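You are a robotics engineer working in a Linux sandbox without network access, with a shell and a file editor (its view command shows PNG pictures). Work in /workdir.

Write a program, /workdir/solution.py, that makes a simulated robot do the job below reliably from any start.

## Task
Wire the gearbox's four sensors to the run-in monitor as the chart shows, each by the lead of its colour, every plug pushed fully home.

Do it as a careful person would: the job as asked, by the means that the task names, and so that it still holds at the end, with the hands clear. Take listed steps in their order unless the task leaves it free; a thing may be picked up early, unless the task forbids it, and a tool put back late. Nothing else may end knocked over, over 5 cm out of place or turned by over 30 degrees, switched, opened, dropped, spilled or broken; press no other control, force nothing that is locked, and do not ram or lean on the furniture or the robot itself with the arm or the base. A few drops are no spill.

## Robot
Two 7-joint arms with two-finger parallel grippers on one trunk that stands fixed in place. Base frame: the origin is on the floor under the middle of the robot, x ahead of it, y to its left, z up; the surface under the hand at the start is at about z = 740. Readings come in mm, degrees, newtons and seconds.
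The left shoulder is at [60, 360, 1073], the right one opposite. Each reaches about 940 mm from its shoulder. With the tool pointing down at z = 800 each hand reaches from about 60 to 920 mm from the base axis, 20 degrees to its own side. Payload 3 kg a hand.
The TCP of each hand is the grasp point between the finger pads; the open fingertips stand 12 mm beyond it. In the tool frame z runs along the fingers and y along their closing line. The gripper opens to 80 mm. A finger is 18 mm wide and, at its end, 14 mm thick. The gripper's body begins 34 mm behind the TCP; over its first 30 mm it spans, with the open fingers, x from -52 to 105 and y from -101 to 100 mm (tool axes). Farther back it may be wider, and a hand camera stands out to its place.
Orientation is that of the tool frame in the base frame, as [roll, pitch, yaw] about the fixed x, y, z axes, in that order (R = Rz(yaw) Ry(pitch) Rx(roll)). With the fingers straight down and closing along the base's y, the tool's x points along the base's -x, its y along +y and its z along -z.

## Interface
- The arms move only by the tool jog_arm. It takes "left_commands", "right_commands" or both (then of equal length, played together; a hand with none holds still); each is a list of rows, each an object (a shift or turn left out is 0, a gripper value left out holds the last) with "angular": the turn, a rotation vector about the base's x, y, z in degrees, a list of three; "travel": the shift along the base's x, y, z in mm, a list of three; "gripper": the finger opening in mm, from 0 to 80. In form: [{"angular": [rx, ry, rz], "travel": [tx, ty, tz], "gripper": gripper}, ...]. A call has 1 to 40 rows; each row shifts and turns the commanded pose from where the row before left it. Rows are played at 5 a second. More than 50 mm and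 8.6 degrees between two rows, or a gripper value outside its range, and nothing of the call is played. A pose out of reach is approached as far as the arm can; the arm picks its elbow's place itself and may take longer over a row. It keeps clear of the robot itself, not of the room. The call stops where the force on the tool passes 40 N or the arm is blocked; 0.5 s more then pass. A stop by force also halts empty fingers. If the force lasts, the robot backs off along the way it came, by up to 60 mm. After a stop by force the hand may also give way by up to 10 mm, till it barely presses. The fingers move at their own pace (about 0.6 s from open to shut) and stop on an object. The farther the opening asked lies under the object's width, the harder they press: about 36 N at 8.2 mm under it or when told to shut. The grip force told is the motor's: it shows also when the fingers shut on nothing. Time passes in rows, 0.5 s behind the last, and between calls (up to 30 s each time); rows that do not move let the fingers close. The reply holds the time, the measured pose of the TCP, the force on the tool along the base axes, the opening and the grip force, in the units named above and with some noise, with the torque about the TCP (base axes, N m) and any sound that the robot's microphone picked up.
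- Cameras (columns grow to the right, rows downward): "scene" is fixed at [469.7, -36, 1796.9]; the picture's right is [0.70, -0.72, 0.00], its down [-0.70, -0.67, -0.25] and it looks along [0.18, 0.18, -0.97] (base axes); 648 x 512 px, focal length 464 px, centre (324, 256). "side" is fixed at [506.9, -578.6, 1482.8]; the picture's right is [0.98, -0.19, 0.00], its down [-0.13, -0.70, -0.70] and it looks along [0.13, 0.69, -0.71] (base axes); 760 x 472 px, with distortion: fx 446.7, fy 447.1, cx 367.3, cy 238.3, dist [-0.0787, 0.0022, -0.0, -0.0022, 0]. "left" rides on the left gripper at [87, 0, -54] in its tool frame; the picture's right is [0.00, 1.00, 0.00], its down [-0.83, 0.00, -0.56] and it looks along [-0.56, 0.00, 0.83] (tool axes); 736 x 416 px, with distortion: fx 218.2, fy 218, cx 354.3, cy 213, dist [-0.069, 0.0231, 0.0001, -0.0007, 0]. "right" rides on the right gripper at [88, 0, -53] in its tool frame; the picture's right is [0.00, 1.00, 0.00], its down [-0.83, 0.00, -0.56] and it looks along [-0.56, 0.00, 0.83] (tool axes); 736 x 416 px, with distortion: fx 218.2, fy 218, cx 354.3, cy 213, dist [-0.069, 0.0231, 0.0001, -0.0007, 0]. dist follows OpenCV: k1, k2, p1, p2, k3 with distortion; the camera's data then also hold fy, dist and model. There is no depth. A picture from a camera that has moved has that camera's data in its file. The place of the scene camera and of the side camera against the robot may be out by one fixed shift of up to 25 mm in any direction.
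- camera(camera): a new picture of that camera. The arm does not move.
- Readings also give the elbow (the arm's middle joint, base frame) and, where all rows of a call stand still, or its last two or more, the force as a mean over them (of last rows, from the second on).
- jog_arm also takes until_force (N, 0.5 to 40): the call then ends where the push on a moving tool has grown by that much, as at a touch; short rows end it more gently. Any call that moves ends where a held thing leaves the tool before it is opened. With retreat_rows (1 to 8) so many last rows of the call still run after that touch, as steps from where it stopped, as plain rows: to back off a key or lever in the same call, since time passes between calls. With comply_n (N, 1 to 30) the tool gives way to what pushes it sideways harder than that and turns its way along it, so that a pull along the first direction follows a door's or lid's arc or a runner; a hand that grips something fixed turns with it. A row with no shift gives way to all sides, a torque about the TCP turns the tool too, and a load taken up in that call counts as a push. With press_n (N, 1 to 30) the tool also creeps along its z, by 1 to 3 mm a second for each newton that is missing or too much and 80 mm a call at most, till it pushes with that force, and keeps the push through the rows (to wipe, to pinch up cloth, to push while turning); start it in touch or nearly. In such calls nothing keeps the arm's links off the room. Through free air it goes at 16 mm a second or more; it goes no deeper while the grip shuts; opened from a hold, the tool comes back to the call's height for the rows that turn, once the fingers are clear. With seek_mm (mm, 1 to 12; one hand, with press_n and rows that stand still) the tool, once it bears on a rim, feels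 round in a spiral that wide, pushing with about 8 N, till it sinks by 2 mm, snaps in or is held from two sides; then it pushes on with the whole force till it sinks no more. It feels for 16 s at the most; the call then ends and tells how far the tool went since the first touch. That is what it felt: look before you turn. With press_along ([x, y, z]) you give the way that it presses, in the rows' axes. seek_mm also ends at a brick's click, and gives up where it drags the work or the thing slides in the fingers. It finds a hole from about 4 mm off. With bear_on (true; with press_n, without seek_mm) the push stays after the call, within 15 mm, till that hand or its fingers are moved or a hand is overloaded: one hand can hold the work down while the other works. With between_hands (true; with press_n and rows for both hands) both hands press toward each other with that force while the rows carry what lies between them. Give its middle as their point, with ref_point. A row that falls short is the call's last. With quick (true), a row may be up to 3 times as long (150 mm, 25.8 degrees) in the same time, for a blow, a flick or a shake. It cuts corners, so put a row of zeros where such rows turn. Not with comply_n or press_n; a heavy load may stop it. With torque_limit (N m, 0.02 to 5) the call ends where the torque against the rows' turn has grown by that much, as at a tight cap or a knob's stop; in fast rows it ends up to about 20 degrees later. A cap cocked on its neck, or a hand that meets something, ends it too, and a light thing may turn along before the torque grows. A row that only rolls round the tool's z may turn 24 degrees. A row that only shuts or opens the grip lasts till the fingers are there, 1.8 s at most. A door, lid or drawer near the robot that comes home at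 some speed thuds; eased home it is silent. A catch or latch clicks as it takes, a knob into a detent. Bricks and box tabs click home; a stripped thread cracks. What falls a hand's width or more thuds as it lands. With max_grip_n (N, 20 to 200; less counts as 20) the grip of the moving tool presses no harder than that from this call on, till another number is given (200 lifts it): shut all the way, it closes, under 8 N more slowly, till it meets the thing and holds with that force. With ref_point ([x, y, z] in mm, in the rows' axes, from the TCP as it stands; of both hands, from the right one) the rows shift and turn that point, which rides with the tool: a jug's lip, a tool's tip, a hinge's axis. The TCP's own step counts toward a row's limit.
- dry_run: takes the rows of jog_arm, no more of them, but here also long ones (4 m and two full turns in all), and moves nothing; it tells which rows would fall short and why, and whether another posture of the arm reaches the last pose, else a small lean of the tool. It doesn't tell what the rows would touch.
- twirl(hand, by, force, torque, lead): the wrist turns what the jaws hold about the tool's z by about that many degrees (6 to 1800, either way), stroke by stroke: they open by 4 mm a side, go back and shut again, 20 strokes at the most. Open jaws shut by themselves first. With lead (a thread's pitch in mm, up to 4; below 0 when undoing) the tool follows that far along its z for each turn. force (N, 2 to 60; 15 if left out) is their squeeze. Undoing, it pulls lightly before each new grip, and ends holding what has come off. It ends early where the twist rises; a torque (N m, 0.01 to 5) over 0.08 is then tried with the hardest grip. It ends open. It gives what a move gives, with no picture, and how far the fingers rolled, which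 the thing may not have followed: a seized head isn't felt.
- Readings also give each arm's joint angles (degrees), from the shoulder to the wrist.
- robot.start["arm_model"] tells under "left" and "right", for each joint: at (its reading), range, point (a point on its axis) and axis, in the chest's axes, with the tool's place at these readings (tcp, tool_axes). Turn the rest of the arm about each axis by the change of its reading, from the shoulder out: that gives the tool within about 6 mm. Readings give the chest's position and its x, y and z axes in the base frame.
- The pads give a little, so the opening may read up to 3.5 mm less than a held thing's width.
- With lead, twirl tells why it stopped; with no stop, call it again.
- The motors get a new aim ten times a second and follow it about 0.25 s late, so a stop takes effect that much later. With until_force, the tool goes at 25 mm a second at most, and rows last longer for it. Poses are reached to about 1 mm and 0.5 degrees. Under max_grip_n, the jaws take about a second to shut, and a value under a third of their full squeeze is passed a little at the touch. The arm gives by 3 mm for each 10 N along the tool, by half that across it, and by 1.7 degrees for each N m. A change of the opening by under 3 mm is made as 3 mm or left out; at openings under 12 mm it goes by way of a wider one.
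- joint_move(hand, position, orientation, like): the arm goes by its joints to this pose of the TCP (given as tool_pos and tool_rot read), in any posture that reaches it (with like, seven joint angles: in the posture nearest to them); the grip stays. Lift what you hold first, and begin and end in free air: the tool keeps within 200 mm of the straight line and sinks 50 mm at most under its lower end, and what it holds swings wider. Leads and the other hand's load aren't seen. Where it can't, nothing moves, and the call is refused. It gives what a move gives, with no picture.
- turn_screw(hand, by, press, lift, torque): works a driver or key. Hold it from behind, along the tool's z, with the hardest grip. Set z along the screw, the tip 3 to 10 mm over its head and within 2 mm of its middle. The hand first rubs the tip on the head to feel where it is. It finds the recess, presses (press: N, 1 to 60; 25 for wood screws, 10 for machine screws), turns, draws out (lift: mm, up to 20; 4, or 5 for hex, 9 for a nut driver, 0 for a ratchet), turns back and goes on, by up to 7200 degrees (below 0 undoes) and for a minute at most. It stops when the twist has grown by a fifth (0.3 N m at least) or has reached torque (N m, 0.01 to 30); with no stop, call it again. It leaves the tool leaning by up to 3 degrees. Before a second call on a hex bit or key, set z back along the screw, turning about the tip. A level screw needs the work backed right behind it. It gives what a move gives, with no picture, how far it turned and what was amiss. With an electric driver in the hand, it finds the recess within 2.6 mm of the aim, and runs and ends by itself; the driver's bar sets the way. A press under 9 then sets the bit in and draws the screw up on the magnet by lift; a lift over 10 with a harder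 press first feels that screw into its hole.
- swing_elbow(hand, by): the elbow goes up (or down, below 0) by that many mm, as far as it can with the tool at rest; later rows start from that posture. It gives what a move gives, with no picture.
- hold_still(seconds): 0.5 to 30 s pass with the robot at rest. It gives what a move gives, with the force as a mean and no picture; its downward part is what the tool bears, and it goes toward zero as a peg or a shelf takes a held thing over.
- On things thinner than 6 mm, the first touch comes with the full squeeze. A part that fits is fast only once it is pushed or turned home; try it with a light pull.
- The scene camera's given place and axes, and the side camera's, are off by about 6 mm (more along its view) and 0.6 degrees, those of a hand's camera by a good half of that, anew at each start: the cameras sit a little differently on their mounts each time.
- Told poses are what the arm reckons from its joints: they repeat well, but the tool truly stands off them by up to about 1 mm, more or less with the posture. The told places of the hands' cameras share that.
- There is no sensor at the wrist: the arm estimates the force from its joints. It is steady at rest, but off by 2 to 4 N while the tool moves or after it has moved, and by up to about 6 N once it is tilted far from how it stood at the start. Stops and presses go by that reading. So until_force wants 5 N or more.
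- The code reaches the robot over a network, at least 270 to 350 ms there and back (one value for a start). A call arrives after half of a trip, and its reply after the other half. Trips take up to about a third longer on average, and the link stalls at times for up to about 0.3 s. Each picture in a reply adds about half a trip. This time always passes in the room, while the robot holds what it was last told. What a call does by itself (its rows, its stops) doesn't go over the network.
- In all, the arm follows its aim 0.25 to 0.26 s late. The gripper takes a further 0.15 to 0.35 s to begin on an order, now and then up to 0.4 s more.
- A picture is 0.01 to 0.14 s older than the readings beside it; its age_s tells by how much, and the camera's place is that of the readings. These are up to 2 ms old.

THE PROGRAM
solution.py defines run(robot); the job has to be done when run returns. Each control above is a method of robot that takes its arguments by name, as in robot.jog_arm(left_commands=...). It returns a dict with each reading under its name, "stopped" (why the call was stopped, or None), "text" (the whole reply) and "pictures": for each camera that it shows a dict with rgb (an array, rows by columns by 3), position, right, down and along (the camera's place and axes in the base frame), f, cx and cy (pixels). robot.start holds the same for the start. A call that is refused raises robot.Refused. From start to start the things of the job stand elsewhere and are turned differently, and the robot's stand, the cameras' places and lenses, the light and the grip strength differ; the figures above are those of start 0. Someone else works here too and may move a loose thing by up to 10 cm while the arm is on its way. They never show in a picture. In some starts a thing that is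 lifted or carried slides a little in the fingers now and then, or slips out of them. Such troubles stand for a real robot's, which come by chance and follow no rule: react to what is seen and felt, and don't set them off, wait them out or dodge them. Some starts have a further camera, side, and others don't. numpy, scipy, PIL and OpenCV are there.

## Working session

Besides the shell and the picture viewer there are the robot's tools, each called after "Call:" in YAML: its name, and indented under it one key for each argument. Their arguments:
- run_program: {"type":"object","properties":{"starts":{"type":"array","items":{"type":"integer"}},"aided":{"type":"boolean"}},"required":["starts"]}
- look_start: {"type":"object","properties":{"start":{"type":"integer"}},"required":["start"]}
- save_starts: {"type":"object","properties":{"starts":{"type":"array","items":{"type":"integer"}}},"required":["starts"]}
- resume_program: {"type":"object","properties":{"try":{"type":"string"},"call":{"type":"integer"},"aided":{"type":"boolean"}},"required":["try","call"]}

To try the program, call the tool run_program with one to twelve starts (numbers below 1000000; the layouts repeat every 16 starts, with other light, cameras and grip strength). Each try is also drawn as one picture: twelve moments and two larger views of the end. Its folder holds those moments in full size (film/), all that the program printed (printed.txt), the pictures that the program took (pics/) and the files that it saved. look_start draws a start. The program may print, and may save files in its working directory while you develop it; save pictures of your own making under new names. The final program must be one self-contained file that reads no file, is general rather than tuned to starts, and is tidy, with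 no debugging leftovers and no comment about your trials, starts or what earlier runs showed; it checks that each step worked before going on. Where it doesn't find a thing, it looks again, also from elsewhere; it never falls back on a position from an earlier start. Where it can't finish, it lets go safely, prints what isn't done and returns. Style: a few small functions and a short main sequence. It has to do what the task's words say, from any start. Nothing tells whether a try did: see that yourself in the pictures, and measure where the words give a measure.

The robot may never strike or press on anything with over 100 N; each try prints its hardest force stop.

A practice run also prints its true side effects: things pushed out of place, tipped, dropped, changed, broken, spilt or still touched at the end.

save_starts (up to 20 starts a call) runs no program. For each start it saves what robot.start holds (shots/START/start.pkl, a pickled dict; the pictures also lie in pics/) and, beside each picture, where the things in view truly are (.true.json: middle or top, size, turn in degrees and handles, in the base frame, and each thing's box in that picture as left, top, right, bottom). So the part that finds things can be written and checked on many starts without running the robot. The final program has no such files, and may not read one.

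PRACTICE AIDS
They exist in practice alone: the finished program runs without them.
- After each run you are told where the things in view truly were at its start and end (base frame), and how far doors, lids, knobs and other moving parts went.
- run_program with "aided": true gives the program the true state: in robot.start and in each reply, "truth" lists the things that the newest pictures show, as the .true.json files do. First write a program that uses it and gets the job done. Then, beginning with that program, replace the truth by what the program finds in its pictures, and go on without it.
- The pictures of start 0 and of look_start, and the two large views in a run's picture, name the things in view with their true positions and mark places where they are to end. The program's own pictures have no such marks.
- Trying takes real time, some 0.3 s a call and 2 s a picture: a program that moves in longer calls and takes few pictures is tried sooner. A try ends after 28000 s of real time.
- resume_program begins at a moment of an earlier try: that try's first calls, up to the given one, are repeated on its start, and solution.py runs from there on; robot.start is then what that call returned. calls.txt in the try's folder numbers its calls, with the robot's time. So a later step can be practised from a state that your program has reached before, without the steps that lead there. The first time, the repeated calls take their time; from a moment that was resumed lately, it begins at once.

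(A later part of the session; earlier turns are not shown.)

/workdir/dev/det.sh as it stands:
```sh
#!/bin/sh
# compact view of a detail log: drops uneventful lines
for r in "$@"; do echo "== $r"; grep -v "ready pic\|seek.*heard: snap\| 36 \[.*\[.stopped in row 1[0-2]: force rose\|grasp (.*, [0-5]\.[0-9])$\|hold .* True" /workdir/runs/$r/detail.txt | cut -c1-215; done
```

```bash
cd /workdir; sh dev/det.sh 046_start135 | grep -v "inspect" | cut -c1-175 | head -96
```

```text
== 046_start135
   chart [('red', 0), ('red', 2), ('yellow', 2), ('yellow', 3), ('green', 3), ('green', 1), ('blue', 1), ('blue', 0)] [-37.4  23.4  34.1  98.4 -13.9  74.7   0.5]
t=73.7 pic15 rg[-35,17]96 rm[10,241]-85 yg[-153,181]100 ym[-28,67]-75 gg[-290,163]101 gm[-175,87]-79 bg[-61,25]80 bm[-122,226]-95
  -> move bg
   grasp ([-3.0, 0.0, 7.65449273936192, 250.0, 20.0], 21.6)
   hold [-3.   0.  -7.9] False 12.9
   laid [-179,58] [756.6 -89.9  20.1]
t=133.9 pic18 rg[-9,25]95 rm[10,235]-84 yg[-154,181]101 ym[-28,67]-74 gg[-290,163]102 gm[-175,87]-78 bg[-181,58]90 bm[-120,192]-96
  -> drag rg
   grasp ([-40.0, 0.0, 7.65449273936192, 0.0, 20.0], 22.0)
   cord right [ 784.4 -122.4  755.5   99.5   20. ] 547 38
   offset pic20 [ 2.   0.3 -0. ]
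   dragged [array([ 494.5, -165.8,  769.9,   49.5,   20. ])]
t=203.9 pic21 rg[-11,-175]91 rm[-297,274]-89 yg[-154,181]101 ym[-68,61]-102 gg[-290,163]102 gm[-175,87]-78 bg[-181,58]91 bm[-120,192]-94
  -> drag rg
   grasp ([-40.0, 0.0, 7.65449273936192, 0.0, 20.0], 22.0)
   cord right [702.4 -58.4 755.5  50.2  20. ] 265 37
   offset pic23 [ 0.8 -0.6 -0. ]
   dragged [array([503.1, -58.7, 769.9,  24.8,  19.7])]
t=260.1 pic24 rg:loose rm[-87,-24]21 yg[-153,181]101 ym[-74,72]-71 gg[-290,164]102 gm[-175,87]-79 bg[-181,58]91 bm[-120,192]-94
   TROUBLE a loose plug is not seen
t=296.2 pic28 rg:loose rm[-87,-24]19 yg[-154,180]104 ym[-75,70]-75 gg[-290,162]101 gm[-176,86]-78 bg[-182,56]93 bm[-120,192]-85
  -> drag rg
   grasp ([-40.0, 0.0, 7.65449273936192, 0.0, 20.0], 22.4)
   cord right [ 444.4  -62.4  755.5 -105.9   20. ] 16 19
   TROUBLE the cord is not lying as it was seen
t=354.4 pic33 rg:loose rm[-87,-25]21 yg[-153,181]101 ym[-74,72]-72 gg[-289,163]101 gm[-174,87]-79 bg[-180,60]91 bm[-120,192]-92
  -> drag rg
   grasp ([-40.0, 0.0, 7.65449273936192, -30.0, 20.0], 24.5)
   cord right [512.4 -22.4 755.5 174.2  20. ] 42 14
   offset pic35 [ 0.7  7.  -0. ]
   dragged [array([474.4,  91.4, 769.6,  87. ,  20.3])]
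t=412.3 pic36 rg:loose rm[-139,-16]-15 yg[-153,181]102 ym[-75,72]-66 gg[-289,163]101 gm[-174,87]-78 bg[-181,60]91 bm[-120,194]-93
   TROUBLE a loose plug is not seen
t=445.5 pic40 rg:loose rm[-139,-15]-15 yg[-153,181]101 ym[-75,72]-67 gg[-290,164]101 gm[-175,87]-78 bg[-181,59]91 bm[-120,194]-95
  -> drag rg
   grasp ([-40.0, 0.0, 7.65449273936192, 0.0, 20.0], 22.0)
   cord right [468.4  89.6 755.5 170.   20. ] 18 15
   offset pic42 [-0. -0.  0.]
   dragged [array([450.9, -14.8, 769.4,  84.7,  19.7])]
t=502.1 pic43 rg:loose rm[-197,24]12 yg[-153,181]100 ym[-75,72]-66 gg[-290,164]102 gm[-186,84]-62 bg[-181,58]92 bm[-120,194]-94
   TROUBLE a loose plug is not seen
t=537.8 pic47 rg:loose rm[-197,25]10 yg[-154,179]102 ym[-77,71]-69 gg[-291,162]101 gm[-187,85]-61 bg[-182,57]92 bm[-120,194]-86
  -> plug gm
t=603.5 pic50 rg:loose rm[-237,-35]32 yg[-154,179]103 ym[-77,71]-69 gg[-288,26]87 bg[-182,57]93 bm[-120,194]-86
   TROUBLE a loose plug is not seen
t=638.1 pic54 rg:loose rm[-238,-35]31 yg[-153,181]101 ym[-75,72]-65 gg[-287,28]85 bg[-181,60]91 bm[-120,194]-95
  -> plug gg
t=707.5 pic57 rg:loose rm[-235,-35]28 yg[-153,181]102 ym[-75,72]-65 bg[-181,60]92 bm[-120,194]-94
   TROUBLE a loose plug is not seen
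t=740.7 pic61 rg:loose rm[-234,-36]29 yg[-153,181]101 ym[-76,72]-66 bg[-181,58]91 bm[-120,194]-94
  -> plug yg
t=809.3 pic64 rg:loose rm[-234,-36]30 ym[-73,91]-81 bg[-181,59]91 bm[-120,194]-94
   TROUBLE a loose plug is not seen
t=845.1 pic68 rg:loose rm[-234,-35]29 ym[-74,90]-90 bg[-182,57]93 bm[-120,194]-86
  -> plug ym
   grasp ([-3.0, 0.0, 7.65449273936192, 60.0, 20.0], 17.8)
   hold [ 3.   0.  -8.2] False 12.9
   laid [-159,116] [758.  -89.8  20. ]
t=903.2 pic71 rg:loose rm[-234,-35]29 ym[-159,121]-81 bg[-182,54]95 bm[-120,201]-71
   TROUBLE a loose plug is not seen
t=938.4 pic75 rg:loose rm[-235,-35]27 ym[-157,122]-80 bg[-181,57]95 bm[-119,200]-73
  -> plug rm
   grasp ([-9.0, 0.0, 8.192304845413265, -70.0, 30.0], 9.0)
t=1006.0 pic78 rg:loose ym[-157,122]-80 bg[-180,57]94 bm[-119,201]-72
   TROUBLE a loose plug is not seen
t=1039.1 pic82 rg:loose ym[-157,122]-80 bg[-181,55]95 bm[-119,201]-73
  -> plug bm
t=1111.6 pic85 rg:loose ym[-157,123]-80 bg[-195,70]69
   TROUBLE a loose plug is not seen
t=1147.4 pic89 rg:loose ym[-158,120]-82 bg[-197,69]70
  -> plug bg
t=1211.3 pic92 rg:loose ym[-158,121]-81
   TROUBLE a loose plug is not seen
t=1246.5 pic96 rg:loose ym[-158,122]-80
  -> plug ym
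t=1311.9 pic99 rg:loose
   TROUBLE a loose plug is not seen
t=1344.9 pic103 rg:loose
  -> drag rg
   grasp ([-40.0, 0.0, 7.65449273936192, 30.0, 20.0], 24.6)
   cord right [ 450.4   35.6  755.5 -102.3   20. ] 15 21
   offset pic105 [11.7 -2.6  0. ]
     jog r 1364.7 10 [ 463.    32.9  757.9 -102.5   20.1] [-2.5 -2.2  6. ] 30.2 ['stopped in row 8: force rose']
   TROUBLE the right fingers have no proper hold
t=1416.0 pic108 rg:loose
  -> drag rg
   grasp ([-40.0, 0.0, 7.65449273936192, -10.0, 20.0], 22.8)
   cord right [522.4  57.6 755.5 174.1  20. ] 123 22
   offset pic110 [-0.1 -1.   0. ]
     jog r 1444.0 12 [516.1  92.3 786.5 157.6  19.6] [ 5.8 -3.8  2.3] 2.8 ['stopped in row 3: force rose']
   TROUBLE the right arm stopped in row 3 (right hand): the force on the tool changed by as much as was asked; the comman
t=1492.5 pic113 rg:loose
  -> drag rg
   grasp ([-40.0, 0.0, 7.65449273936192, 0.0, 20.0], 22.0)
   cord right [512.4  93.6 755.5 170.5  20. ] 36 18
```

```bash
cd /workdir; sh dev/det.sh 046_start135 | cut -c1-220 | head -150
```

```text
== 046_start135
   chart [('red', 0), ('red', 2), ('yellow', 2), ('yellow', 3), ('green', 3), ('green', 1), ('blue', 1), ('blue', 0)] [-37.4  23.4  34.1  98.4 -13.9  74.7   0.5]
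t=73.7 pic15 rg[-35,17]96 rm[10,241]-85 yg[-153,181]100 ym[-28,67]-75 gg[-290,163]101 gm[-175,87]-79 bg[-61,25]80 bm[-122,226]-95
  -> move bg
   grasp ([-3.0, 0.0, 7.65449273936192, 250.0, 20.0], 21.6)
   hold [-3.   0.  -7.9] False 12.9
   laid [-179,58] [756.6 -89.9  20.1]
t=133.9 pic18 rg[-9,25]95 rm[10,235]-84 yg[-154,181]101 ym[-28,67]-74 gg[-290,163]102 gm[-175,87]-78 bg[-181,58]90 bm[-120,192]-96
  -> drag rg
   grasp ([-40.0, 0.0, 7.65449273936192, 0.0, 20.0], 22.0)
   cord right [ 784.4 -122.4  755.5   99.5   20. ] 547 38
   offset pic20 [ 2.   0.3 -0. ]
   dragged [array([ 494.5, -165.8,  769.9,   49.5,   20. ])]
t=203.9 pic21 rg[-11,-175]91 rm[-297,274]-89 yg[-154,181]101 ym[-68,61]-102 gg[-290,163]102 gm[-175,87]-78 bg[-181,58]91 bm[-120,192]-94
  -> drag rg
   grasp ([-40.0, 0.0, 7.65449273936192, 0.0, 20.0], 22.0)
   cord right [702.4 -58.4 755.5  50.2  20. ] 265 37
   offset pic23 [ 0.8 -0.6 -0. ]
   dragged [array([503.1, -58.7, 769.9,  24.8,  19.7])]
t=260.1 pic24 rg:loose rm[-87,-24]21 yg[-153,181]101 ym[-74,72]-71 gg[-290,164]102 gm[-175,87]-79 bg[-181,58]91 bm[-120,192]-94
   TROUBLE a loose plug is not seen
   inspect pic26 
t=296.2 pic28 rg:loose rm[-87,-24]19 yg[-154,180]104 ym[-75,70]-75 gg[-290,162]101 gm[-176,86]-78 bg[-182,56]93 bm[-120,192]-85
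  -> drag rg
   grasp ([-40.0, 0.0, 7.65449273936192, 0.0, 20.0], 22.4)
   cord right [ 444.4  -62.4  755.5 -105.9   20. ] 16 19
   TROUBLE the cord is not lying as it was seen
   inspect pic31 
t=354.4 pic33 rg:loose rm[-87,-25]21 yg[-153,181]101 ym[-74,72]-72 gg[-289,163]101 gm[-174,87]-79 bg[-180,60]91 bm[-120,192]-92
  -> drag rg
   grasp ([-40.0, 0.0, 7.65449273936192, -30.0, 20.0], 24.5)
   cord right [512.4 -22.4 755.5 174.2  20. ] 42 14
   offset pic35 [ 0.7  7.  -0. ]
   dragged [array([474.4,  91.4, 769.6,  87. ,  20.3])]
t=412.3 pic36 rg:loose rm[-139,-16]-15 yg[-153,181]102 ym[-75,72]-66 gg[-289,163]101 gm[-174,87]-78 bg[-181,60]91 bm[-120,194]-93
   TROUBLE a loose plug is not seen
   inspect pic38 
t=445.5 pic40 rg:loose rm[-139,-15]-15 yg[-153,181]101 ym[-75,72]-67 gg[-290,164]101 gm[-175,87]-78 bg[-181,59]91 bm[-120,194]-95
  -> drag rg
   grasp ([-40.0, 0.0, 7.65449273936192, 0.0, 20.0], 22.0)
   cord right [468.4  89.6 755.5 170.   20. ] 18 15
   offset pic42 [-0. -0.  0.]
   dragged [array([450.9, -14.8, 769.4,  84.7,  19.7])]
t=502.1 pic43 rg:loose rm[-197,24]12 yg[-153,181]100 ym[-75,72]-66 gg[-290,164]102 gm[-186,84]-62 bg[-181,58]92 bm[-120,194]-94
   TROUBLE a loose plug is not seen
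   inspect pic45 
t=537.8 pic47 rg:loose rm[-197,25]10 yg[-154,179]102 ym[-77,71]-69 gg[-291,162]101 gm[-187,85]-61 bg[-182,57]92 bm[-120,194]-86
  -> plug gm
t=603.5 pic50 rg:loose rm[-237,-35]32 yg[-154,179]103 ym[-77,71]-69 gg[-288,26]87 bg[-182,57]93 bm[-120,194]-86
   TROUBLE a loose plug is not seen
   inspect pic52 gm:-0.9
t=638.1 pic54 rg:loose rm[-238,-35]31 yg[-153,181]101 ym[-75,72]-65 gg[-287,28]85 bg[-181,60]91 bm[-120,194]-95
  -> plug gg
t=707.5 pic57 rg:loose rm[-235,-35]28 yg[-153,181]102 ym[-75,72]-65 bg[-181,60]92 bm[-120,194]-94
   TROUBLE a loose plug is not seen
   inspect pic59 gg:-0.7 gm:-1.0
t=740.7 pic61 rg:loose rm[-234,-36]29 yg[-153,181]101 ym[-76,72]-66 bg[-181,58]91 bm[-120,194]-94
  -> plug yg
t=809.3 pic64 rg:loose rm[-234,-36]30 ym[-73,91]-81 bg[-181,59]91 bm[-120,194]-94
   TROUBLE a loose plug is not seen
   inspect pic66 yg:-0.4 gg:-0.5 gm:-0.7
t=845.1 pic68 rg:loose rm[-234,-35]29 ym[-74,90]-90 bg[-182,57]93 bm[-120,194]-86
  -> plug ym
   grasp ([-3.0, 0.0, 7.65449273936192, 60.0, 20.0], 17.8)
   hold [ 3.   0.  -8.2] False 12.9
   laid [-159,116] [758.  -89.8  20. ]
t=903.2 pic71 rg:loose rm[-234,-35]29 ym[-159,121]-81 bg[-182,54]95 bm[-120,201]-71
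   TROUBLE a loose plug is not seen
   inspect pic73 yg:-0.3 gg:-0.7 gm:-0.9
t=938.4 pic75 rg:loose rm[-235,-35]27 ym[-157,122]-80 bg[-181,57]95 bm[-119,200]-73
  -> plug rm
   grasp ([-9.0, 0.0, 8.192304845413265, -70.0, 30.0], 9.0)
t=1006.0 pic78 rg:loose ym[-157,122]-80 bg[-180,57]94 bm[-119,201]-72
   TROUBLE a loose plug is not seen
   inspect pic80 rm:-1.7 yg:-0.5 gg:-0.7 gm:-1.1
t=1039.1 pic82 rg:loose ym[-157,122]-80 bg[-181,55]95 bm[-119,201]-73
  -> plug bm
t=1111.6 pic85 rg:loose ym[-157,123]-80 bg[-195,70]69
   TROUBLE a loose plug is not seen
   inspect pic87 rm:-1.2 yg:-0.3 gg:-0.6 gm:-1.0 bm:-1.5
t=1147.4 pic89 rg:loose ym[-158,120]-82 bg[-197,69]70
  -> plug bg
t=1211.3 pic92 rg:loose ym[-158,121]-81
   TROUBLE a loose plug is not seen
   inspect pic94 rm:-1.0 yg:-0.5 gg:-0.6 gm:-0.7 bg:-0.4 bm:-1.5
t=1246.5 pic96 rg:loose ym[-158,122]-80
  -> plug ym
t=1311.9 pic99 rg:loose
   TROUBLE a loose plug is not seen
   inspect pic101 rm:-1.0 yg:-0.3 ym:-1.6 gg:-0.6 gm:-0.6 bg:-0.4 bm:-1.3
t=1344.9 pic103 rg:loose
  -> drag rg
   grasp ([-40.0, 0.0, 7.65449273936192, 30.0, 20.0], 24.6)
   cord right [ 450.4   35.6  755.5 -102.3   20. ] 15 21
   offset pic105 [11.7 -2.6  0. ]
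     jog r 1364.7 10 [ 463.    32.9  757.9 -102.5   20.1] [-2.5 -2.2  6. ] 30.2 ['stopped in row 8: force rose']
   TROUBLE the right fingers have no proper hold
   inspect pic106 rm:-1.1 yg:-0.2 ym:-1.7 gg:-0.4 gm:-0.8 bg:-0.1 bm:-1.3
t=1416.0 pic108 rg:loose
  -> drag rg
   grasp ([-40.0, 0.0, 7.65449273936192, -10.0, 20.0], 22.8)
   cord right [522.4  57.6 755.5 174.1  20. ] 123 22
   offset pic110 [-0.1 -1.   0. ]
     jog r 1444.0 12 [516.1  92.3 786.5 157.6  19.6] [ 5.8 -3.8  2.3] 2.8 ['stopped in row 3: force rose']
   TROUBLE the right arm stopped in row 3 (right hand): the force on the tool changed by as much as was asked; the comman
   inspect pic111 rm:-0.7 yg:-0.6 ym:-1.5 gg:-0.7 gm:-0.7 bg:-0.5 bm:-1.4
t=1492.5 pic113 rg:loose
  -> drag rg
   grasp ([-40.0, 0.0, 7.65449273936192, 0.0, 20.0], 22.0)
   cord right [512.4  93.6 755.5 170.5  20. ] 36 18
   offset pic115 [-0.8 -4.9  0. ]
     jog r 1526.7 12 [475.8 -92.1 785.9  85.2  19.8] [ 0.7 -0.6  1. ] 2.5 ['heard: pop']
   dragged [array([476.8, -92.8, 769. ,  85.2,  20.2])]
t=1553.4 pic116 rg[-120,-288]34
  -> plug rg
   grasp ([-3.0, 0.0, 9.3, -40.0, 0.0], 22.3)
   hold [ 3.   0.  -9.1] False 14.3
     jog l 1583.6 12 [626.2 167.9 800.7  41.6   0.3] [ 4.5 -2.1 -3. ] 14.6 ['stopped in row 8: force rose']
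   TROUBLE the left arm stopped in row 8 (left hand): the force on the tool changed by as much as was asked; the commande
   inspect pic119 yg:-0.6 ym:-1.5 gg:-0.7 gm:-0.2 bg:-0.7 bm:-1.0
t=1637.3 pic121 rg:loose rm[-139,-33]-1
  -> plug rm
   grasp ([-9.0, 0.0, 8.192304845413265, 20.0, 30.0], 13.2)
   hold [  9.    0.  -10.9] False 13.2
   laid [-201,12] [760.2 -90.1  29.9]
     jog r 1678.9 10 [585.1  28.5 919.  -89.7  29.7] [ 2.7 -0.6 -3.5] 24.4 ['heard: thud, thud', 'stopped in row 9: force rose']
   UNHOOKED [ 583.8   27.9 1011.   109.8    0.4]
t=1716.2 pic124 rg:loose rm:loose
   TROUBLE a loose plug is not seen
   inspect pic126 yg:-0.5 ym:-1.6 gg:-1.0 gm:-0.5 bg:-0.5 bm:-0.4
t=1752.0 pic128 rg:loose rm:loose
  -> drag rm
   TROUBLE the red lead is not seen
   inspect pic130 yg:-0.5 ym:-1.3 gg:-1.0 gm:-0.4 bg:-0.6 bm:-0.4
t=1786.7 pic132 rg:loose rm:loose
  -> drag rm
   TROUBLE the red lead is not seen
   inspect pic134 yg:-0.6 ym:-1.5 gg:-1.2 gm:-0.5 bg:-0.7 bm:-0.4
t=1819.7 pic136 rg:loose rm:loose
  -> drag rm
   TROUBLE the red lead is not seen
   inspect pic138 yg:-0.2 ym:-1.5 gg:-0.7 gm:-0.4 bg:-0.3 bm:-0.4
t=1855.4 pic140 rg:loose rm:loose
  -> drag rm
   TROUBLE the red lead is not seen
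   inspect pic142 yg:-0.6 ym:-1.2 gg:-1.2 gm:-0.4 bg:-0.8 bm:-0.4
t=1889.8 pic144 rg:loose rm:loose
  -> drag rm
   TROUBLE the red lead is not seen
   inspect pic146 yg:-0.3 ym:-1.9 gg:-0.9 gm:-0.8 bg:-0.4 bm:-0.7
```

```bash
cd /workdir; cat dev/p3.py
```

```text
# ---------------------------------------------------------------- planning

@functools.cache
def grasp_kinds():
    """Ways to take a lying plug, as poses in its own frame, with their openings and costs.

    Jaws that close askew turn the plug into line.  Only a low grasp from behind on the
    rear of the body will do for plugging in; the others serve to move it to a better place.
    """
    kinds = []
    for skew, flip, (tilt, lift), back in itertools.product(
            range(-70, 71, 10), (0, 180), ((30, 0), (20, 0), (10, 0), (0, 0), (0, 4)), (3, 11, 22, ON_CORD)):
        direct = back == 11 and not flip and tilt > 0
        if (back == 11 and not direct) or (back > 11 and (lift or abs(skew) > (60 if back == ON_CORD else 30))):
            continue
        slant, lean = np.radians([abs(skew), tilt])
        opening = min(OPEN, 2 * (12 + 9 * np.sin(slant)) / np.cos(slant))
        height = 12 * np.cos(lean) + 9 * np.sin(lean) + 0.8 + lift
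        cost = abs(skew) / 12 + abs(tilt - 20) / 20 + flip / 60 + (0 if direct else MOVE_COST + back / 4)
        behind = back - 2 * (direct and abs(skew) > 10)
        kinds.append((pose_of([-behind, 0, height - PLUG_RADIUS], skew + flip, tilt), opening, cost, direct, lift))
    poses, openings, costs, direct, lifts = map(np.array, zip(*kinds))
    hands = np.concatenate([placed([pose], opening) for pose, opening in zip(poses, openings)])
    ahead = np.where(poses[:, 0] > BODY[0][0], PIN_TIP - 3 - poses[:, 0], 0) * np.where(poses[:, 3] > 90, -1, 1)
    pins = np.array([pose[:3] * [1, 1, 0] + length * way(pose[3]) for pose, length in zip(poses, ahead)])
    hands = np.concatenate([hands, pins[:, None]], 1)
    swept = np.array([pose[:3] + grid(np.linspace(-9, 9, 4), np.linspace(-1, 1, 31) * (opening / 2 + 14))
                      @ [way(pose[3]), way(pose[3] + 90)] for pose, opening in zip(poses, openings)])
    return SimpleNamespace(poses=poses, openings=openings, costs=costs, direct=direct, hands=hands, swept=swept,
                           on_cord=poses[:, 0] == -ON_CORD, snag=(openings + 28) * np.where(lifts > 0, 0.8, 3.0))


def from_plug(plug, points):
    return plug.centre + points @ [way(plug.heading), way(plug.heading + 90), UP]


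def grasp_pose(plug, kind):
    local = grasp_kinds().poses[kind]
    return pose_of(from_plug(plug, local[:3]), wrap(plug.heading + local[3]), local[4])


def plugs_in(end):
    """Which kinds of grasp let the hand push the plug home in this end's socket."""
    kinds = grasp_kinds()
    return kinds.direct & np.isin(kinds.poses[:, 4], end.unit.tilts)


def room_costs(site, plug, *colours):
    """The cost of each kind of grasp: infinite without room, high where cords of other colours are caught."""
    kinds = grasp_kinds()
    cords = site.other_cords(*colours)[site.cells(from_plug(plug, kinds.swept))].mean(1)
    return np.where(site.clearance(from_plug(plug, kinds.hands)) >= 0, kinds.costs + cords * kinds.snag, np.inf)


def grasp_costs(site, end, plug=None, gone=None):
    costs = room_costs(site, plug or end.plug, end.colour, gone)
    return costs + end.failures + MOVE_COST * (grasp_kinds().direct & ~plugs_in(end))


def outward_of(end, point):
    """How far a point is before this end's unit, and how far beyond its socket toward the arm's side."""
    offset = point - end.at([0, 0, 0])
    return -offset @ way(end.unit.yaw), offset @ way(end.unit.yaw + 90) * OUTWARD[end.arm.side]


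def cover(end, point):
    """How much this end's cord, once it is plugged in, is apt to get in the way of a plug at the point."""
    before, beyond = outward_of(end, point)
    loop = max(35, outward_of(end, end.plug.centre)[1] / 3) if end.plug else 35
    nearness = np.interp(before, [60, 90, 240, 340], [2, 1, 1, 0])
    return np.interp(beyond, [-220, -60, -30, loop, loop + 20], [0, 5, 14, 14, 0]) * nearness


def effort(site, ends, end, after=None):
    """The cost of the best grasp on an end, as things lie or after another end is plugged in."""
    site = site.among(ends, end, after).plus(seated=[after] if after else [])
    gone = after.colour if after and after.unit is end.unit else None
    return min(grasp_costs(site, end, gone=gone).min(), 2 * HOPELESS)


def harm(site, ends, first, other):
    """How much worse it gets for a lying plug if another is plugged in before it."""
    if first is other:
        return 0.0
    place = other.plug.centre
    exposed = np.interp(outward_of(other, place)[0], [30, 110], [2, 0]) + np.interp(
        abs(place[1] - site.middle[1]), [150, 350], [0.6, 0])
    drag = max(np.linalg.norm(place - first.at([-80, 0, -40])) - LEAD_REACH, 0) / 5 if other is first.partner else 0
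    return effort(site, ends, other, first) - effort(site, ends, other) + cover(first, place) + drag + exposed


def rescue(site, ends, efforts):
    """The step that frees a plug which is hidden or cannot be taken as it lies; None if there is none."""
    stuck = [end for end in ends if end.state == 'loose' and efforts.get(end, HOPELESS) >= HOPELESS]
    free = sorted((end for end in efforts if end not in stuck and len(end.laid_at) < 3), key=efforts.get)
    for end, neighbour in itertools.product(stuck, free):
        if end.plug and effort(site, [other for other in ends if other is not neighbour], end) < HOPELESS:
            return neighbour, 'move'
    end = min(stuck, key=lambda end: end.drags, default=None)
    return (end, 'drag') if end and (end.drags < 5 or min(efforts.values(), default=HOPELESS) >= HOPELESS) else None


def next_step(site, ends):
    """Which end to take next, and whether to 'plug' it in, 'move' it aside, or 'drag' it out by its cord.

    Stuck plugs are freed first.  The order of plugging is the one that does the waiting plugs
    least harm; one that would still suffer more than it costs to move it is moved first.
    """
    efforts = {end: effort(site, ends, end) for end in ends if end.plug}
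    if step := rescue(site, ends, efforts):
        return step
    lying, now = list(efforts), np.array(list(efforts.values()))
    harms = np.array([[harm(site, ends, first, other) for other in lying] for first in lying])
    turns = np.array(list(itertools.permutations(range(len(lying)))))
    suffered = ((turns[:, :, None] < turns[:, None, :]) * harms).sum(1)
    moving = np.where(now < HOPELESS, [MOVE_COST * 3 ** len(end.laid_at) for end in lying], np.inf)
    opening = now[turns.argmin(1)]
    best = (np.minimum(suffered, moving).sum(1) + opening / 20 + 1000 * (opening >= HOPELESS)).argmin()
    excess = suffered[best] - moving
    return (lying[excess.argmax()], 'move') if excess.max() > 0 else (lying[turns[best].argmin()], 'plug')


def route(site, start, goal, opening, floor):
    """Poses from over start to over goal that clear the map, rising to floor mm over the bench."""
    length = np.linalg.norm((goal - start)[:2])
    shares = np.linspace(0, 1, int(max(length / 30, np.abs(goal - start)[3:].max() / 7)) + 2)
    poses = start + np.outer(shares, goal - start)
    needed = poses[:, 2] - site.plus(margin=12).clearance(placed(poses, opening))
    lowest = np.maximum(poses[:, 2], site.level + np.minimum(floor, 40 + shares * length))
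    poses[:, 2] = ndimage.maximum_filter1d(np.maximum(needed, lowest), 3)
    return poses


def travel(arm, site, goal, floor=90.0, grip=None):
    """Rise, cross over and come down on the goal, feeling the way where there is little room."""
    opening = max(arm.reading('width'), grip or 0)
    poses = route(site, arm.pose(), goal, opening, floor)
    if poses[0, 2] > arm.pose()[2] + 2:
        arm.move(poses[0], step=20)
    arm.move(*poses[1:], grip=grip)
    if site.plus(margin=8).clearance(placed([goal], opening))[0] > 0:
        arm.move(goal, step=20)
    elif arm.feel(goal, step=5) > 4:
        raise Trouble(f'the {arm.side} hand has met something on its way down')


def can_travel(arm, site, goal, opening, *then):
    """Whether the arm gets there with some turn of the wrist to spare."""
    poses = route(site, arm.pose(), goal, opening, 90.0)
    spare = [0, 0, 0, 8 * np.sign(goal[3]), 0]
    return arm.reaches(poses[0], *(pose + spare for pose in (poses[-1], goal, *then)))


def cheapest_grasp(arm, site, plug, costs):
    """The cheapest kind of grasp that the arm can reach; None if there is none."""
    refused = []
    for kind in np.argsort(costs)[:np.isfinite(costs).sum()]:
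        pose = grasp_pose(plug, kind)
        if any(pose[3] * yaw > 0 and abs(pose[3]) >= abs(yaw) for yaw in refused):
            continue
        if can_travel(arm, site, raised(pose, HOVER), grasp_kinds().openings[kind], pose):
            return kind
        refused.append(pose[3])
    return None


# ---------------------------------------------------------------- handling plugs

@dataclass
class Hold:
    """A plug in the fingers: its middle from the TCP (ahead, left, up) with the hand at this tilt."""
    offset: np.ndarray
    tilt: float
    flipped: bool = False
    fit_to_plug: bool = True

    def pose_for(self, centre, heading):
        """The hand's pose that puts the plug level at this place."""
        yaw = wrap(heading + 180 * self.flipped)
        return pose_of(centre - self.offset @ [way(yaw), way(yaw + 90), UP], yaw, self.tilt)


def close_on(arm, pose, opening):
    """Come down on a grasp from above and shut the fingers.  Returns by how much they stayed high."""
    arm.move(raised(pose, HOVER), grip=opening, step=15)
    short = arm.feel(raised(pose, 16), step=5)
    short = arm.feel(pose) if short < 3 else short + 16
    if short > 5:
        raise Trouble(f'the {arm.side} fingers do not get down to their grasp')
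    if not EMPTY < arm.grip(0) < 20:
        arm.grip(opening)
        raise Trouble(f'the {arm.side} fingers have no proper hold')
    return short


def pick(site, ends, end, for_plugging):
    """Look at the plug from close by, take it, and check that the fingers hold it."""
    arm, kinds, site = end.arm, grasp_kinds(), site.among(ends, end)
    extra = 0 if for_plugging else MOVE_COST * plugs_in(end)
    kind = cheapest_grasp(arm, site, end.plug, grasp_costs(site, end) + extra)
    if kind is None:
        end.failures = end.failures + HOPELESS / 2
        raise Trouble(f'the {end} is out of reach')
    difference = np.abs(kinds.poses - kinds.poses[kind])
    alike = (difference[:, 3] <= 10) & (difference[:, :3].max(1) < 4)
    end.failures = end.failures + 6.0 * alike + 9.0
    travel(arm, site.plus(lying=[end.plug]), raised(grasp_pose(end.plug, kind), HOVER), grip=kinds.openings[kind])
    plug = fit_lying(Sight(arm.look(), end.colour, ends), end.plug)
    costs = np.where(alike, grasp_costs(site, end, plug), np.inf) + MOVE_COST * (kinds.direct != kinds.direct[kind])
    cramped = np.isinf(costs.min())
    if plug.fit < 0.8 or np.linalg.norm(plug.centre - end.plug.centre) > (4.5 if cramped else 15):
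        raise Trouble(f'the {end} is not lying as it was seen')
    if cramped:
        plug.heading = end.plug.heading
    elif np.isinf(costs[kind]):
        kind = costs.argmin()
    short = close_on(arm, grasp_pose(plug, kind), kinds.openings[kind])
    behind, _, _, turn, tilt = kinds.poses[kind]
    flipped = abs(turn) > 90
    offset = np.array([behind * (1 if flipped else -1), 0, plug.centre[2] - arm.pose()[2]])
    clean = abs(arm.reading('width') - HELD_WIDTH) < 1.3 and short < 2.5
    if outward_of(end, arm.pose()[:3])[0] < 55:
        arm.move(raised(arm.pose(), 12) - [*(15 * way(end.unit.yaw)), 0, 0])
    return Hold(offset, tilt, flipped, bool(plugs_in(end)[kind] and clean))


def distance_to_line(point, start, stop):
    share = np.clip((point - start) @ (stop - start) / np.sum((stop - start) ** 2), 0, 1)
    return np.linalg.norm((start + share * (stop - start) - point)[:2])


def free_places(site, ends, end, hold):
    """Hand poses for laying a held plug where it can wait and then be taken cleanly, the best first."""
    unit, partner, side = end.unit, end.partner, OUTWARD[end.arm.side]
    site, others = site.among(ends, end), [other for other in ends if other is not end]
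    later = site.plus(seated=others)
    room = ndimage.distance_transform_edt((site.other_cords(end.colour) < 0.4) & (site.heights == 0)) * site.CELL
    socket = partner.at([-80, 0, -40])
    anchor = partner.plug.centre if partner.plug else socket
    places = []
    for spot in unit.at(grid(np.arange(-260, -100, 10), side * np.arange(-60, 281, 20), [PLUG_RADIUS])):
        lead = spot - anchor
        heading = side * np.clip(abs(np.degrees(np.arctan2(lead[1], lead[0]))), 60, 90)
        pose = hold.pose_for(spot, heading)
        retake = pose_of(spot - 11 * way(heading) + 8.2 * UP, heading, 30)
        too_far = max(np.linalg.norm(spot - socket) - LEAD_REACH, 0)
        if (too_far and partner.state != 'loose') or site.clearance(placed([raised(pose, 1)], 30))[0] < 0:
            continue
        crowding = np.clip(34 - room[site.cells(spot + np.outer([-20, -8, 5], way(heading)))], 0, None).mean()
        covered = sum(cover(other, spot) / (1 + (outward_of(end, other.at([0, 0, 0]))[1] > 0))
                      for other in others if other.state == 'loose')
        covering = sum(max(30 - distance_to_line(other.plug.centre, spot, anchor), 0)
                       for other in others if other.plug and other is not partner)
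        drag = max(np.linalg.norm(lead) - LEAD_LENGTH, 0) / np.interp(outward_of(partner, anchor)[0], [40, 90], [2, 15])
        cramped = later.clearance(placed([retake], 24))[0] < 0
        tried = sum(np.linalg.norm(spot - place) < 45 for place in end.laid_at[:-1])
        places.append((crowding + covered + covering / 3 + drag + too_far / 10 + 30 * cramped + 15 * tried
                       + np.linalg.norm(spot - end.plug.centre) / 40, pose))
    return [pose for _, pose in sorted(places, key=lambda place: place[0])]


def lay_down(site, ends, end, hold):
    arm, around = end.arm, site.among(ends, end)
    if arm.reading('width') < EMPTY:
        raise Trouble(f'the {end} has slipped from the fingers')
    for pose, turn in itertools.product(free_places(site, ends, end, hold)[:30:3], (0, 15, 30)):
        goal = pose - [0, 0, 0, turn * np.sign(pose[3]), 0]
        if around.clearance(placed([raised(goal, 1)], 30))[0] >= 0 and can_travel(arm, around, goal, RELEASE):
            travel(arm, around, raised(goal, 20), floor=60)
            arm.feel(raised(goal, 1))
            arm.grip(RELEASE)
            end.laid_at, end.failures = (*end.laid_at, goal[:3]), 0.0
            return
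    raise Trouble(f'there is no free place for the {end}')


def cord_grasp(site, arms, chain, end):
    """The arm, pose and opening that take a cord most cleanly near the start of its chain, and the length to there."""
    kinds = grasp_kinds()
    lengths = np.cumsum(np.linalg.norm(np.diff(chain, axis=0), axis=1))
    options = []
    for before, spot, after, length in zip(chain, chain[1:], chain[2:], lengths):
        heading = np.degrees(np.arctan2(*(before - after)[1::-1]))
        handle = Plug(np.array([*spot[:2], site.level + PLUG_RADIUS]) + ON_CORD * way(heading), heading)
        snags = room_costs(site, handle, end.colour) - kinds.costs
        costs = np.where(kinds.on_cord, kinds.costs + 3 * snags, np.inf)
        tried = sum(max(8 - np.linalg.norm(spot[:2] - place) / 8, 0) for place in end.pulled_at)
        tethered = 0 if end.partner.state == 'loose' else max(length - LEAD_LENGTH / 2, 0) / 2
        options.append((costs.min() + length / 50 + tried + tethered, handle, costs, length))
    for _, handle, costs, length in sorted(options, key=lambda option: option[0])[:6]:
        arm = arms[int(handle.centre[1] < site.middle[1])]
        if (kind := cheapest_grasp(arm, site, handle, costs)) is not None:
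            return arm, grasp_pose(handle, kind), kinds.openings[kind] - 8, length
    raise Trouble(f'the {end.colour} cord is nowhere free to be taken')


def drawn_back(site, pose, point, reach):
    """The pose taken toward the robot, and where the bench ends also aside, till it is this far from the point."""
    across = pose[1] - point[1]
    back = np.clip(point[0] - site.middle[0] + 290, 0, np.sqrt(max(reach ** 2 - across ** 2, 0)))
    aside = point[1] + np.sqrt(reach ** 2 - back ** 2) * np.sign(across) - site.middle[1]
    return pose_of([point[0] - back, site.middle[1] + np.clip(aside, -450, 450), pose[2] + 14], pose[3] / 2, pose[4])


def drag_out(site, posts, ends, end):
    """Draw a plug that is hidden or out of the fingers' reach away from the units by its cord."""
    end.drags, end.failures, partner, site = end.drags + 1, 0.0, end.partner, site.among(ends)
    if end.plug:
        chain = trace_cord(site, end.colour, end.plug.centre)
    elif partner.plug or partner.state != 'loose':
        chain = trace_cord(site, end.colour, partner.plug.centre if partner.plug else partner.at([-50, 0, -40]))[::-1]
    else:
        raise Trouble(f'the {end.colour} lead is not seen')
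    arm, pose, opening, length = cord_grasp(site, [arm for arm, _ in posts], chain, end)
    end.pulled_at = (*end.pulled_at, pose[:2].copy())
    make_room(posts, arm)
    travel(arm, site, raised(pose, HOVER), grip=opening)
    pose[:3] += cord_offset(Sight(arm.look(), end.colour, ends), raised(pose, -12)[:3], pose[3])
    close_on(arm, raised(pose, -2), opening)
    pull = 30 + 30 * min(end.drags, 2) + 60 * any(other.state != 'loose' for other in ends)
    try:
        travel(arm, site, drawn_back(site, pose, chain[0], length + pull), floor=45)
    finally:
        arm.grip(RELEASE)


def snapped(reply):
    return 'snap' in str(reply.get('heard'))


def push(end, step):
    """Push the held plug along its socket till it goes no farther.  True if it is heard to snap in."""
    arm, axis = end.arm, way(end.unit.yaw)
    count = int(min(outward_of(end, arm.pose()[:3])[0] - 8, 21) / step)
    return count > 0 and snapped(arm.jog([{'travel': (step * axis).tolist()}] * count, until_force=36))


def leave(end, state):
    """Let go of a plug in its socket and draw back."""
    arm, axis = end.arm, way(end.unit.yaw)
    end.state, end.plug, end.failures = state, None, 0.0
    arm.grip(RELEASE)
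    arm.move(raised(arm.pose(), 30) - [*(8 * axis), 0, 0], step=10)


def plug_in(site, ends, end, hold):
    """Carry the held plug to its socket, feel the pin in and push it home.  False if it stays in the fingers."""
    arm, axis = end.arm, way(end.unit.yaw)
    ready = hold.pose_for(end.at([-PIN_TIP - 20, 0, 0.5]), end.unit.yaw)
    travel(arm, site.among(ends, end), ready - [*(25 * axis), 0, 0])
    for spiral in (3, 6):
        arm.move(ready)
        arm.move(ready)
        if abs(arm.reading('width') - HELD_WIDTH) > 1.5:
            return False
        search = arm.jog([{}] * 5, press_n=30, seek_mm=spiral, press_along=axis.tolist())
        if snapped(search) or push(end, 1.5) or push(end, 3.0):
            leave(end, 'in')
            return True
        arm.jog([{'travel': (-4 * axis).tolist()}] * 7)
    return False


def press_home(site, end):
    """Take hold of a plug in its socket and push it to its stop."""
    arm, hold = end.arm, Hold(np.array([11.0, 0.0, -8.2]), 30.0)
    pose = hold.pose_for(end.at([-SEATED - max(end.gap, 0), 0, 1]), end.unit.yaw)
    end.presses += 1
    travel(arm, site, raised(pose, HOVER), grip=RELEASE + 4)
    close_on(arm, pose, RELEASE + 4)
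    arm.taken_at = None
    push(end, 1.5)
    leave(end, 'home')


# ---------------------------------------------------------------- the job

def lookout(arm, unit, shift=(0, 0)):
    return pose_of(unit.at([-126 + shift[0], (100 + shift[1]) * OUTWARD[arm.side], LOOKOUT]), unit.yaw, -12)


def make_room(posts, worker):
    for arm, unit in posts:
        if arm is not worker:
            arm.move(lookout(arm, unit, (0, 150)))


def rest(arm, site, pose):
    """Bring the empty hand to a pose high over the bench, in an easy posture."""
    try:
        travel(arm, site, pose, grip=OPEN)
    except Trouble:
        arm.feel(pose, step=20)
        if arm.pose()[2] < pose[2] - 40:
            raise
    with contextlib.suppress(Trouble):
        arm.unwind(pose)


def survey(posts, ends, shift):
    """Look down on the bench with both hands, and note where each loose plug lies."""
    site, views = Site(ends), []
    for arm, unit in posts:
        rest(arm, site, lookout(arm, unit, shift))
    for arm, unit in posts:
        views.append(View(arm.picture(), arm.mount))
        arm.bench = views[-1].bench
    for colour in COLOURS:
        loose = [end for end in ends if end.colour == colour and end.state == 'loose']
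        plugs = sorted(find_plugs(site, views, ends, colour)[:len(loose)], key=lambda plug: -plug.centre[1])
        if len(plugs) == 1 and len(loose) == 2 and plugs[0].centre[1] < site.middle[1]:
            loose.reverse()
        for end in ends:
            if end.colour == colour:
                end.plug = dict(zip(loose, plugs)).get(end)
    return site


def inspect(posts, ends, shift):
    """Look closely at each unit's sockets.  A plug is home if it was pressed and sits as deep as the others."""
    site = Site(ends)
    for arm, unit in posts:
        rest(arm, site, lookout(arm, unit, shift))
    for arm, unit in posts:
        travel(arm, site, pose_of(unit.at([-45, shift[1] / 4, 165]), unit.yaw, 10), grip=OPEN)
        view = arm.look()
        gaps = {end: gap_of(view, end) for end in ends if end.unit is unit}
        deepest = min([1.5] + [gap for gap in gaps.values() if gap is not None])
        for end, gap in gaps.items():
            if gap is None:
                end.state, end.gap = 'loose', 0.0
            else:
                pressed, level = end.state == 'home' or end.presses > 2, gap - deepest < 1 + end.presses / 3
                end.state, end.gap, end.plug = 'home' if pressed and level else 'in', gap, None
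        arm.move(lookout(arm, unit))


def rise_free(arm, site):
    """Lift the hand gently from among the cords.  One that hangs on a finger gets slack and is wound off."""
    for yaw in (110, -110, 110, -110):
        rise = site.level + LOOKOUT - arm.pose()[2]
        if rise < 10 or arm.feel(raised(arm.pose(), rise), step=20) < 10 or not arm.reply['stopped']:
            return
        slack = raised(arm.pose(), -50)
        turned = pose_of(slack[:3], yaw, 0)
        slack[2] = turned[2] = route(site, slack, turned, OPEN, 0)[:, 2].max()
        arm.feel(slack, step=20)
        arm.feel(turned)


def let_go(arm, site):
    """Put back what the hand holds where it took it, open the fingers a little and rise clear."""
    with contextlib.suppress(Trouble):
        if arm.taken_at is not None and arm.reading('width') > EMPTY:
            travel(arm, site, raised(arm.taken_at, 6), floor=60)
    with contextlib.suppress(Trouble):
        if arm.taken_at is not None or arm.reading('width') < RELEASE - 2:
            arm.grip(min(max(RELEASE, arm.reading('width') + 6), OPEN))
        rise_free(arm, site)


def prepare(posts):
    """Measure the cameras' mounts and find the units."""
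    for arm, _ in reversed(posts):
        retry(arm.calibrate, (380, 340, 420))
    for arm, unit in posts:
        retry(functools.partial(locate, arm, unit), ((430, 200), (480, 80), (380, 320), (530, 260)))
        arm.move(lookout(arm, unit))


def read_chart(posts, shift):
    """Compare the chart with the units' labels, both seen from this far aside.  Returns the ends to plug in."""
    fronts = []
    for arm, unit in posts:
        arm.move(pose_of(unit.at([-80, shift / 2, 150]), unit.yaw, 34))
        fronts.append(arm.look())
        arm.move(lookout(arm, unit))
    reader, gearbox = posts[0]
    make_room(posts, reader)
    reader.move(pose_of(gearbox.at([-60, shift - 100, 305]), gearbox.yaw, 50))
    chart = reader.look()
    reader.move(lookout(reader, gearbox))
    columns = zip(*(chart_row(chart, gearbox, colour) for colour in COLOURS))
    ends = [[End(colour, arm, unit, index) for colour, index in zip(COLOURS, matching_sockets(front, unit, signs))]
            for (arm, unit), front, signs in zip(posts, fronts, columns)]
    for first, second in zip(*ends):
        first.partner, second.partner = second, first
    return [end for lead in zip(*ends) for end in lead]


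def handle_lead(posts, ends, site):
    """Do the next thing that a loose plug needs.  This may draw the others out of their sockets a little."""
    end, action = next_step(site, ends)
    for other in ends:
        if other.state == 'home':
            other.state = 'in'
    if action == 'drag':
        return drag_out(site, posts, ends, end)
    make_room(posts, end.arm)
    hold = pick(site, ends, end, action == 'plug')
    if not (action == 'plug' and hold.fit_to_plug and plug_in(site, ends, end, hold)):
        lay_down(site, ends, end, hold)


def press_all(posts, ends, site):
    for arm, _ in posts:
        make_room(posts, arm)
        for end in sorted(ends, key=lambda end: (end.presses, end.index)):
            if end.arm is arm and end.state == 'in':
                press_home(site, end)
        rise_free(arm, site)


def wire(posts, ends):
    """Work till all plugs are seen to be home, and tell if they are.  After trouble, look afresh from elsewhere."""
    shifts = itertools.cycle(((0, 0), (-50, 90), (30, -60)))
    shift, doubt = next(shifts), False
    for _ in range(ROUNDS):
        try:
            if doubt or all(end.state == 'home' for end in ends):
                inspect(posts, ends, shift)
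                if all(end.state == 'home' for end in ends):
                    return True
            site = survey(posts, ends, shift)
            loose = [end for end in ends if end.state == 'loose']
            if not doubt and not all(end.plug for end in loose):
                raise Trouble('a loose plug is not seen')
            doubt = False
            (handle_lead if loose else press_all)(posts, ends, site)
        except Trouble as trouble:
            print(f'Trying again: {trouble}')
            shift, doubt = next(shifts), True
        for arm, _ in posts:
            let_go(arm, Site(ends))
    return False


def run(robot):
    posts = [(Arm(robot, side), unit) for side, unit in zip(OUTWARD, new_units())]
    try:
        prepare(posts)
        ends = retry(functools.partial(read_chart, posts), (0, -40, 40))
    except Trouble as trouble:
        print(f'Not done: no lead is plugged in, because {trouble}.')
        return
    if wire(posts, ends):
        print('All eight plugs are home.')
    else:
        unsure = '; '.join(str(end) for end in ends if end.state != 'home')
        print(f"Not done, as these are not surely home: {unsure or 'all plugs, since the last look failed'}.")
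```

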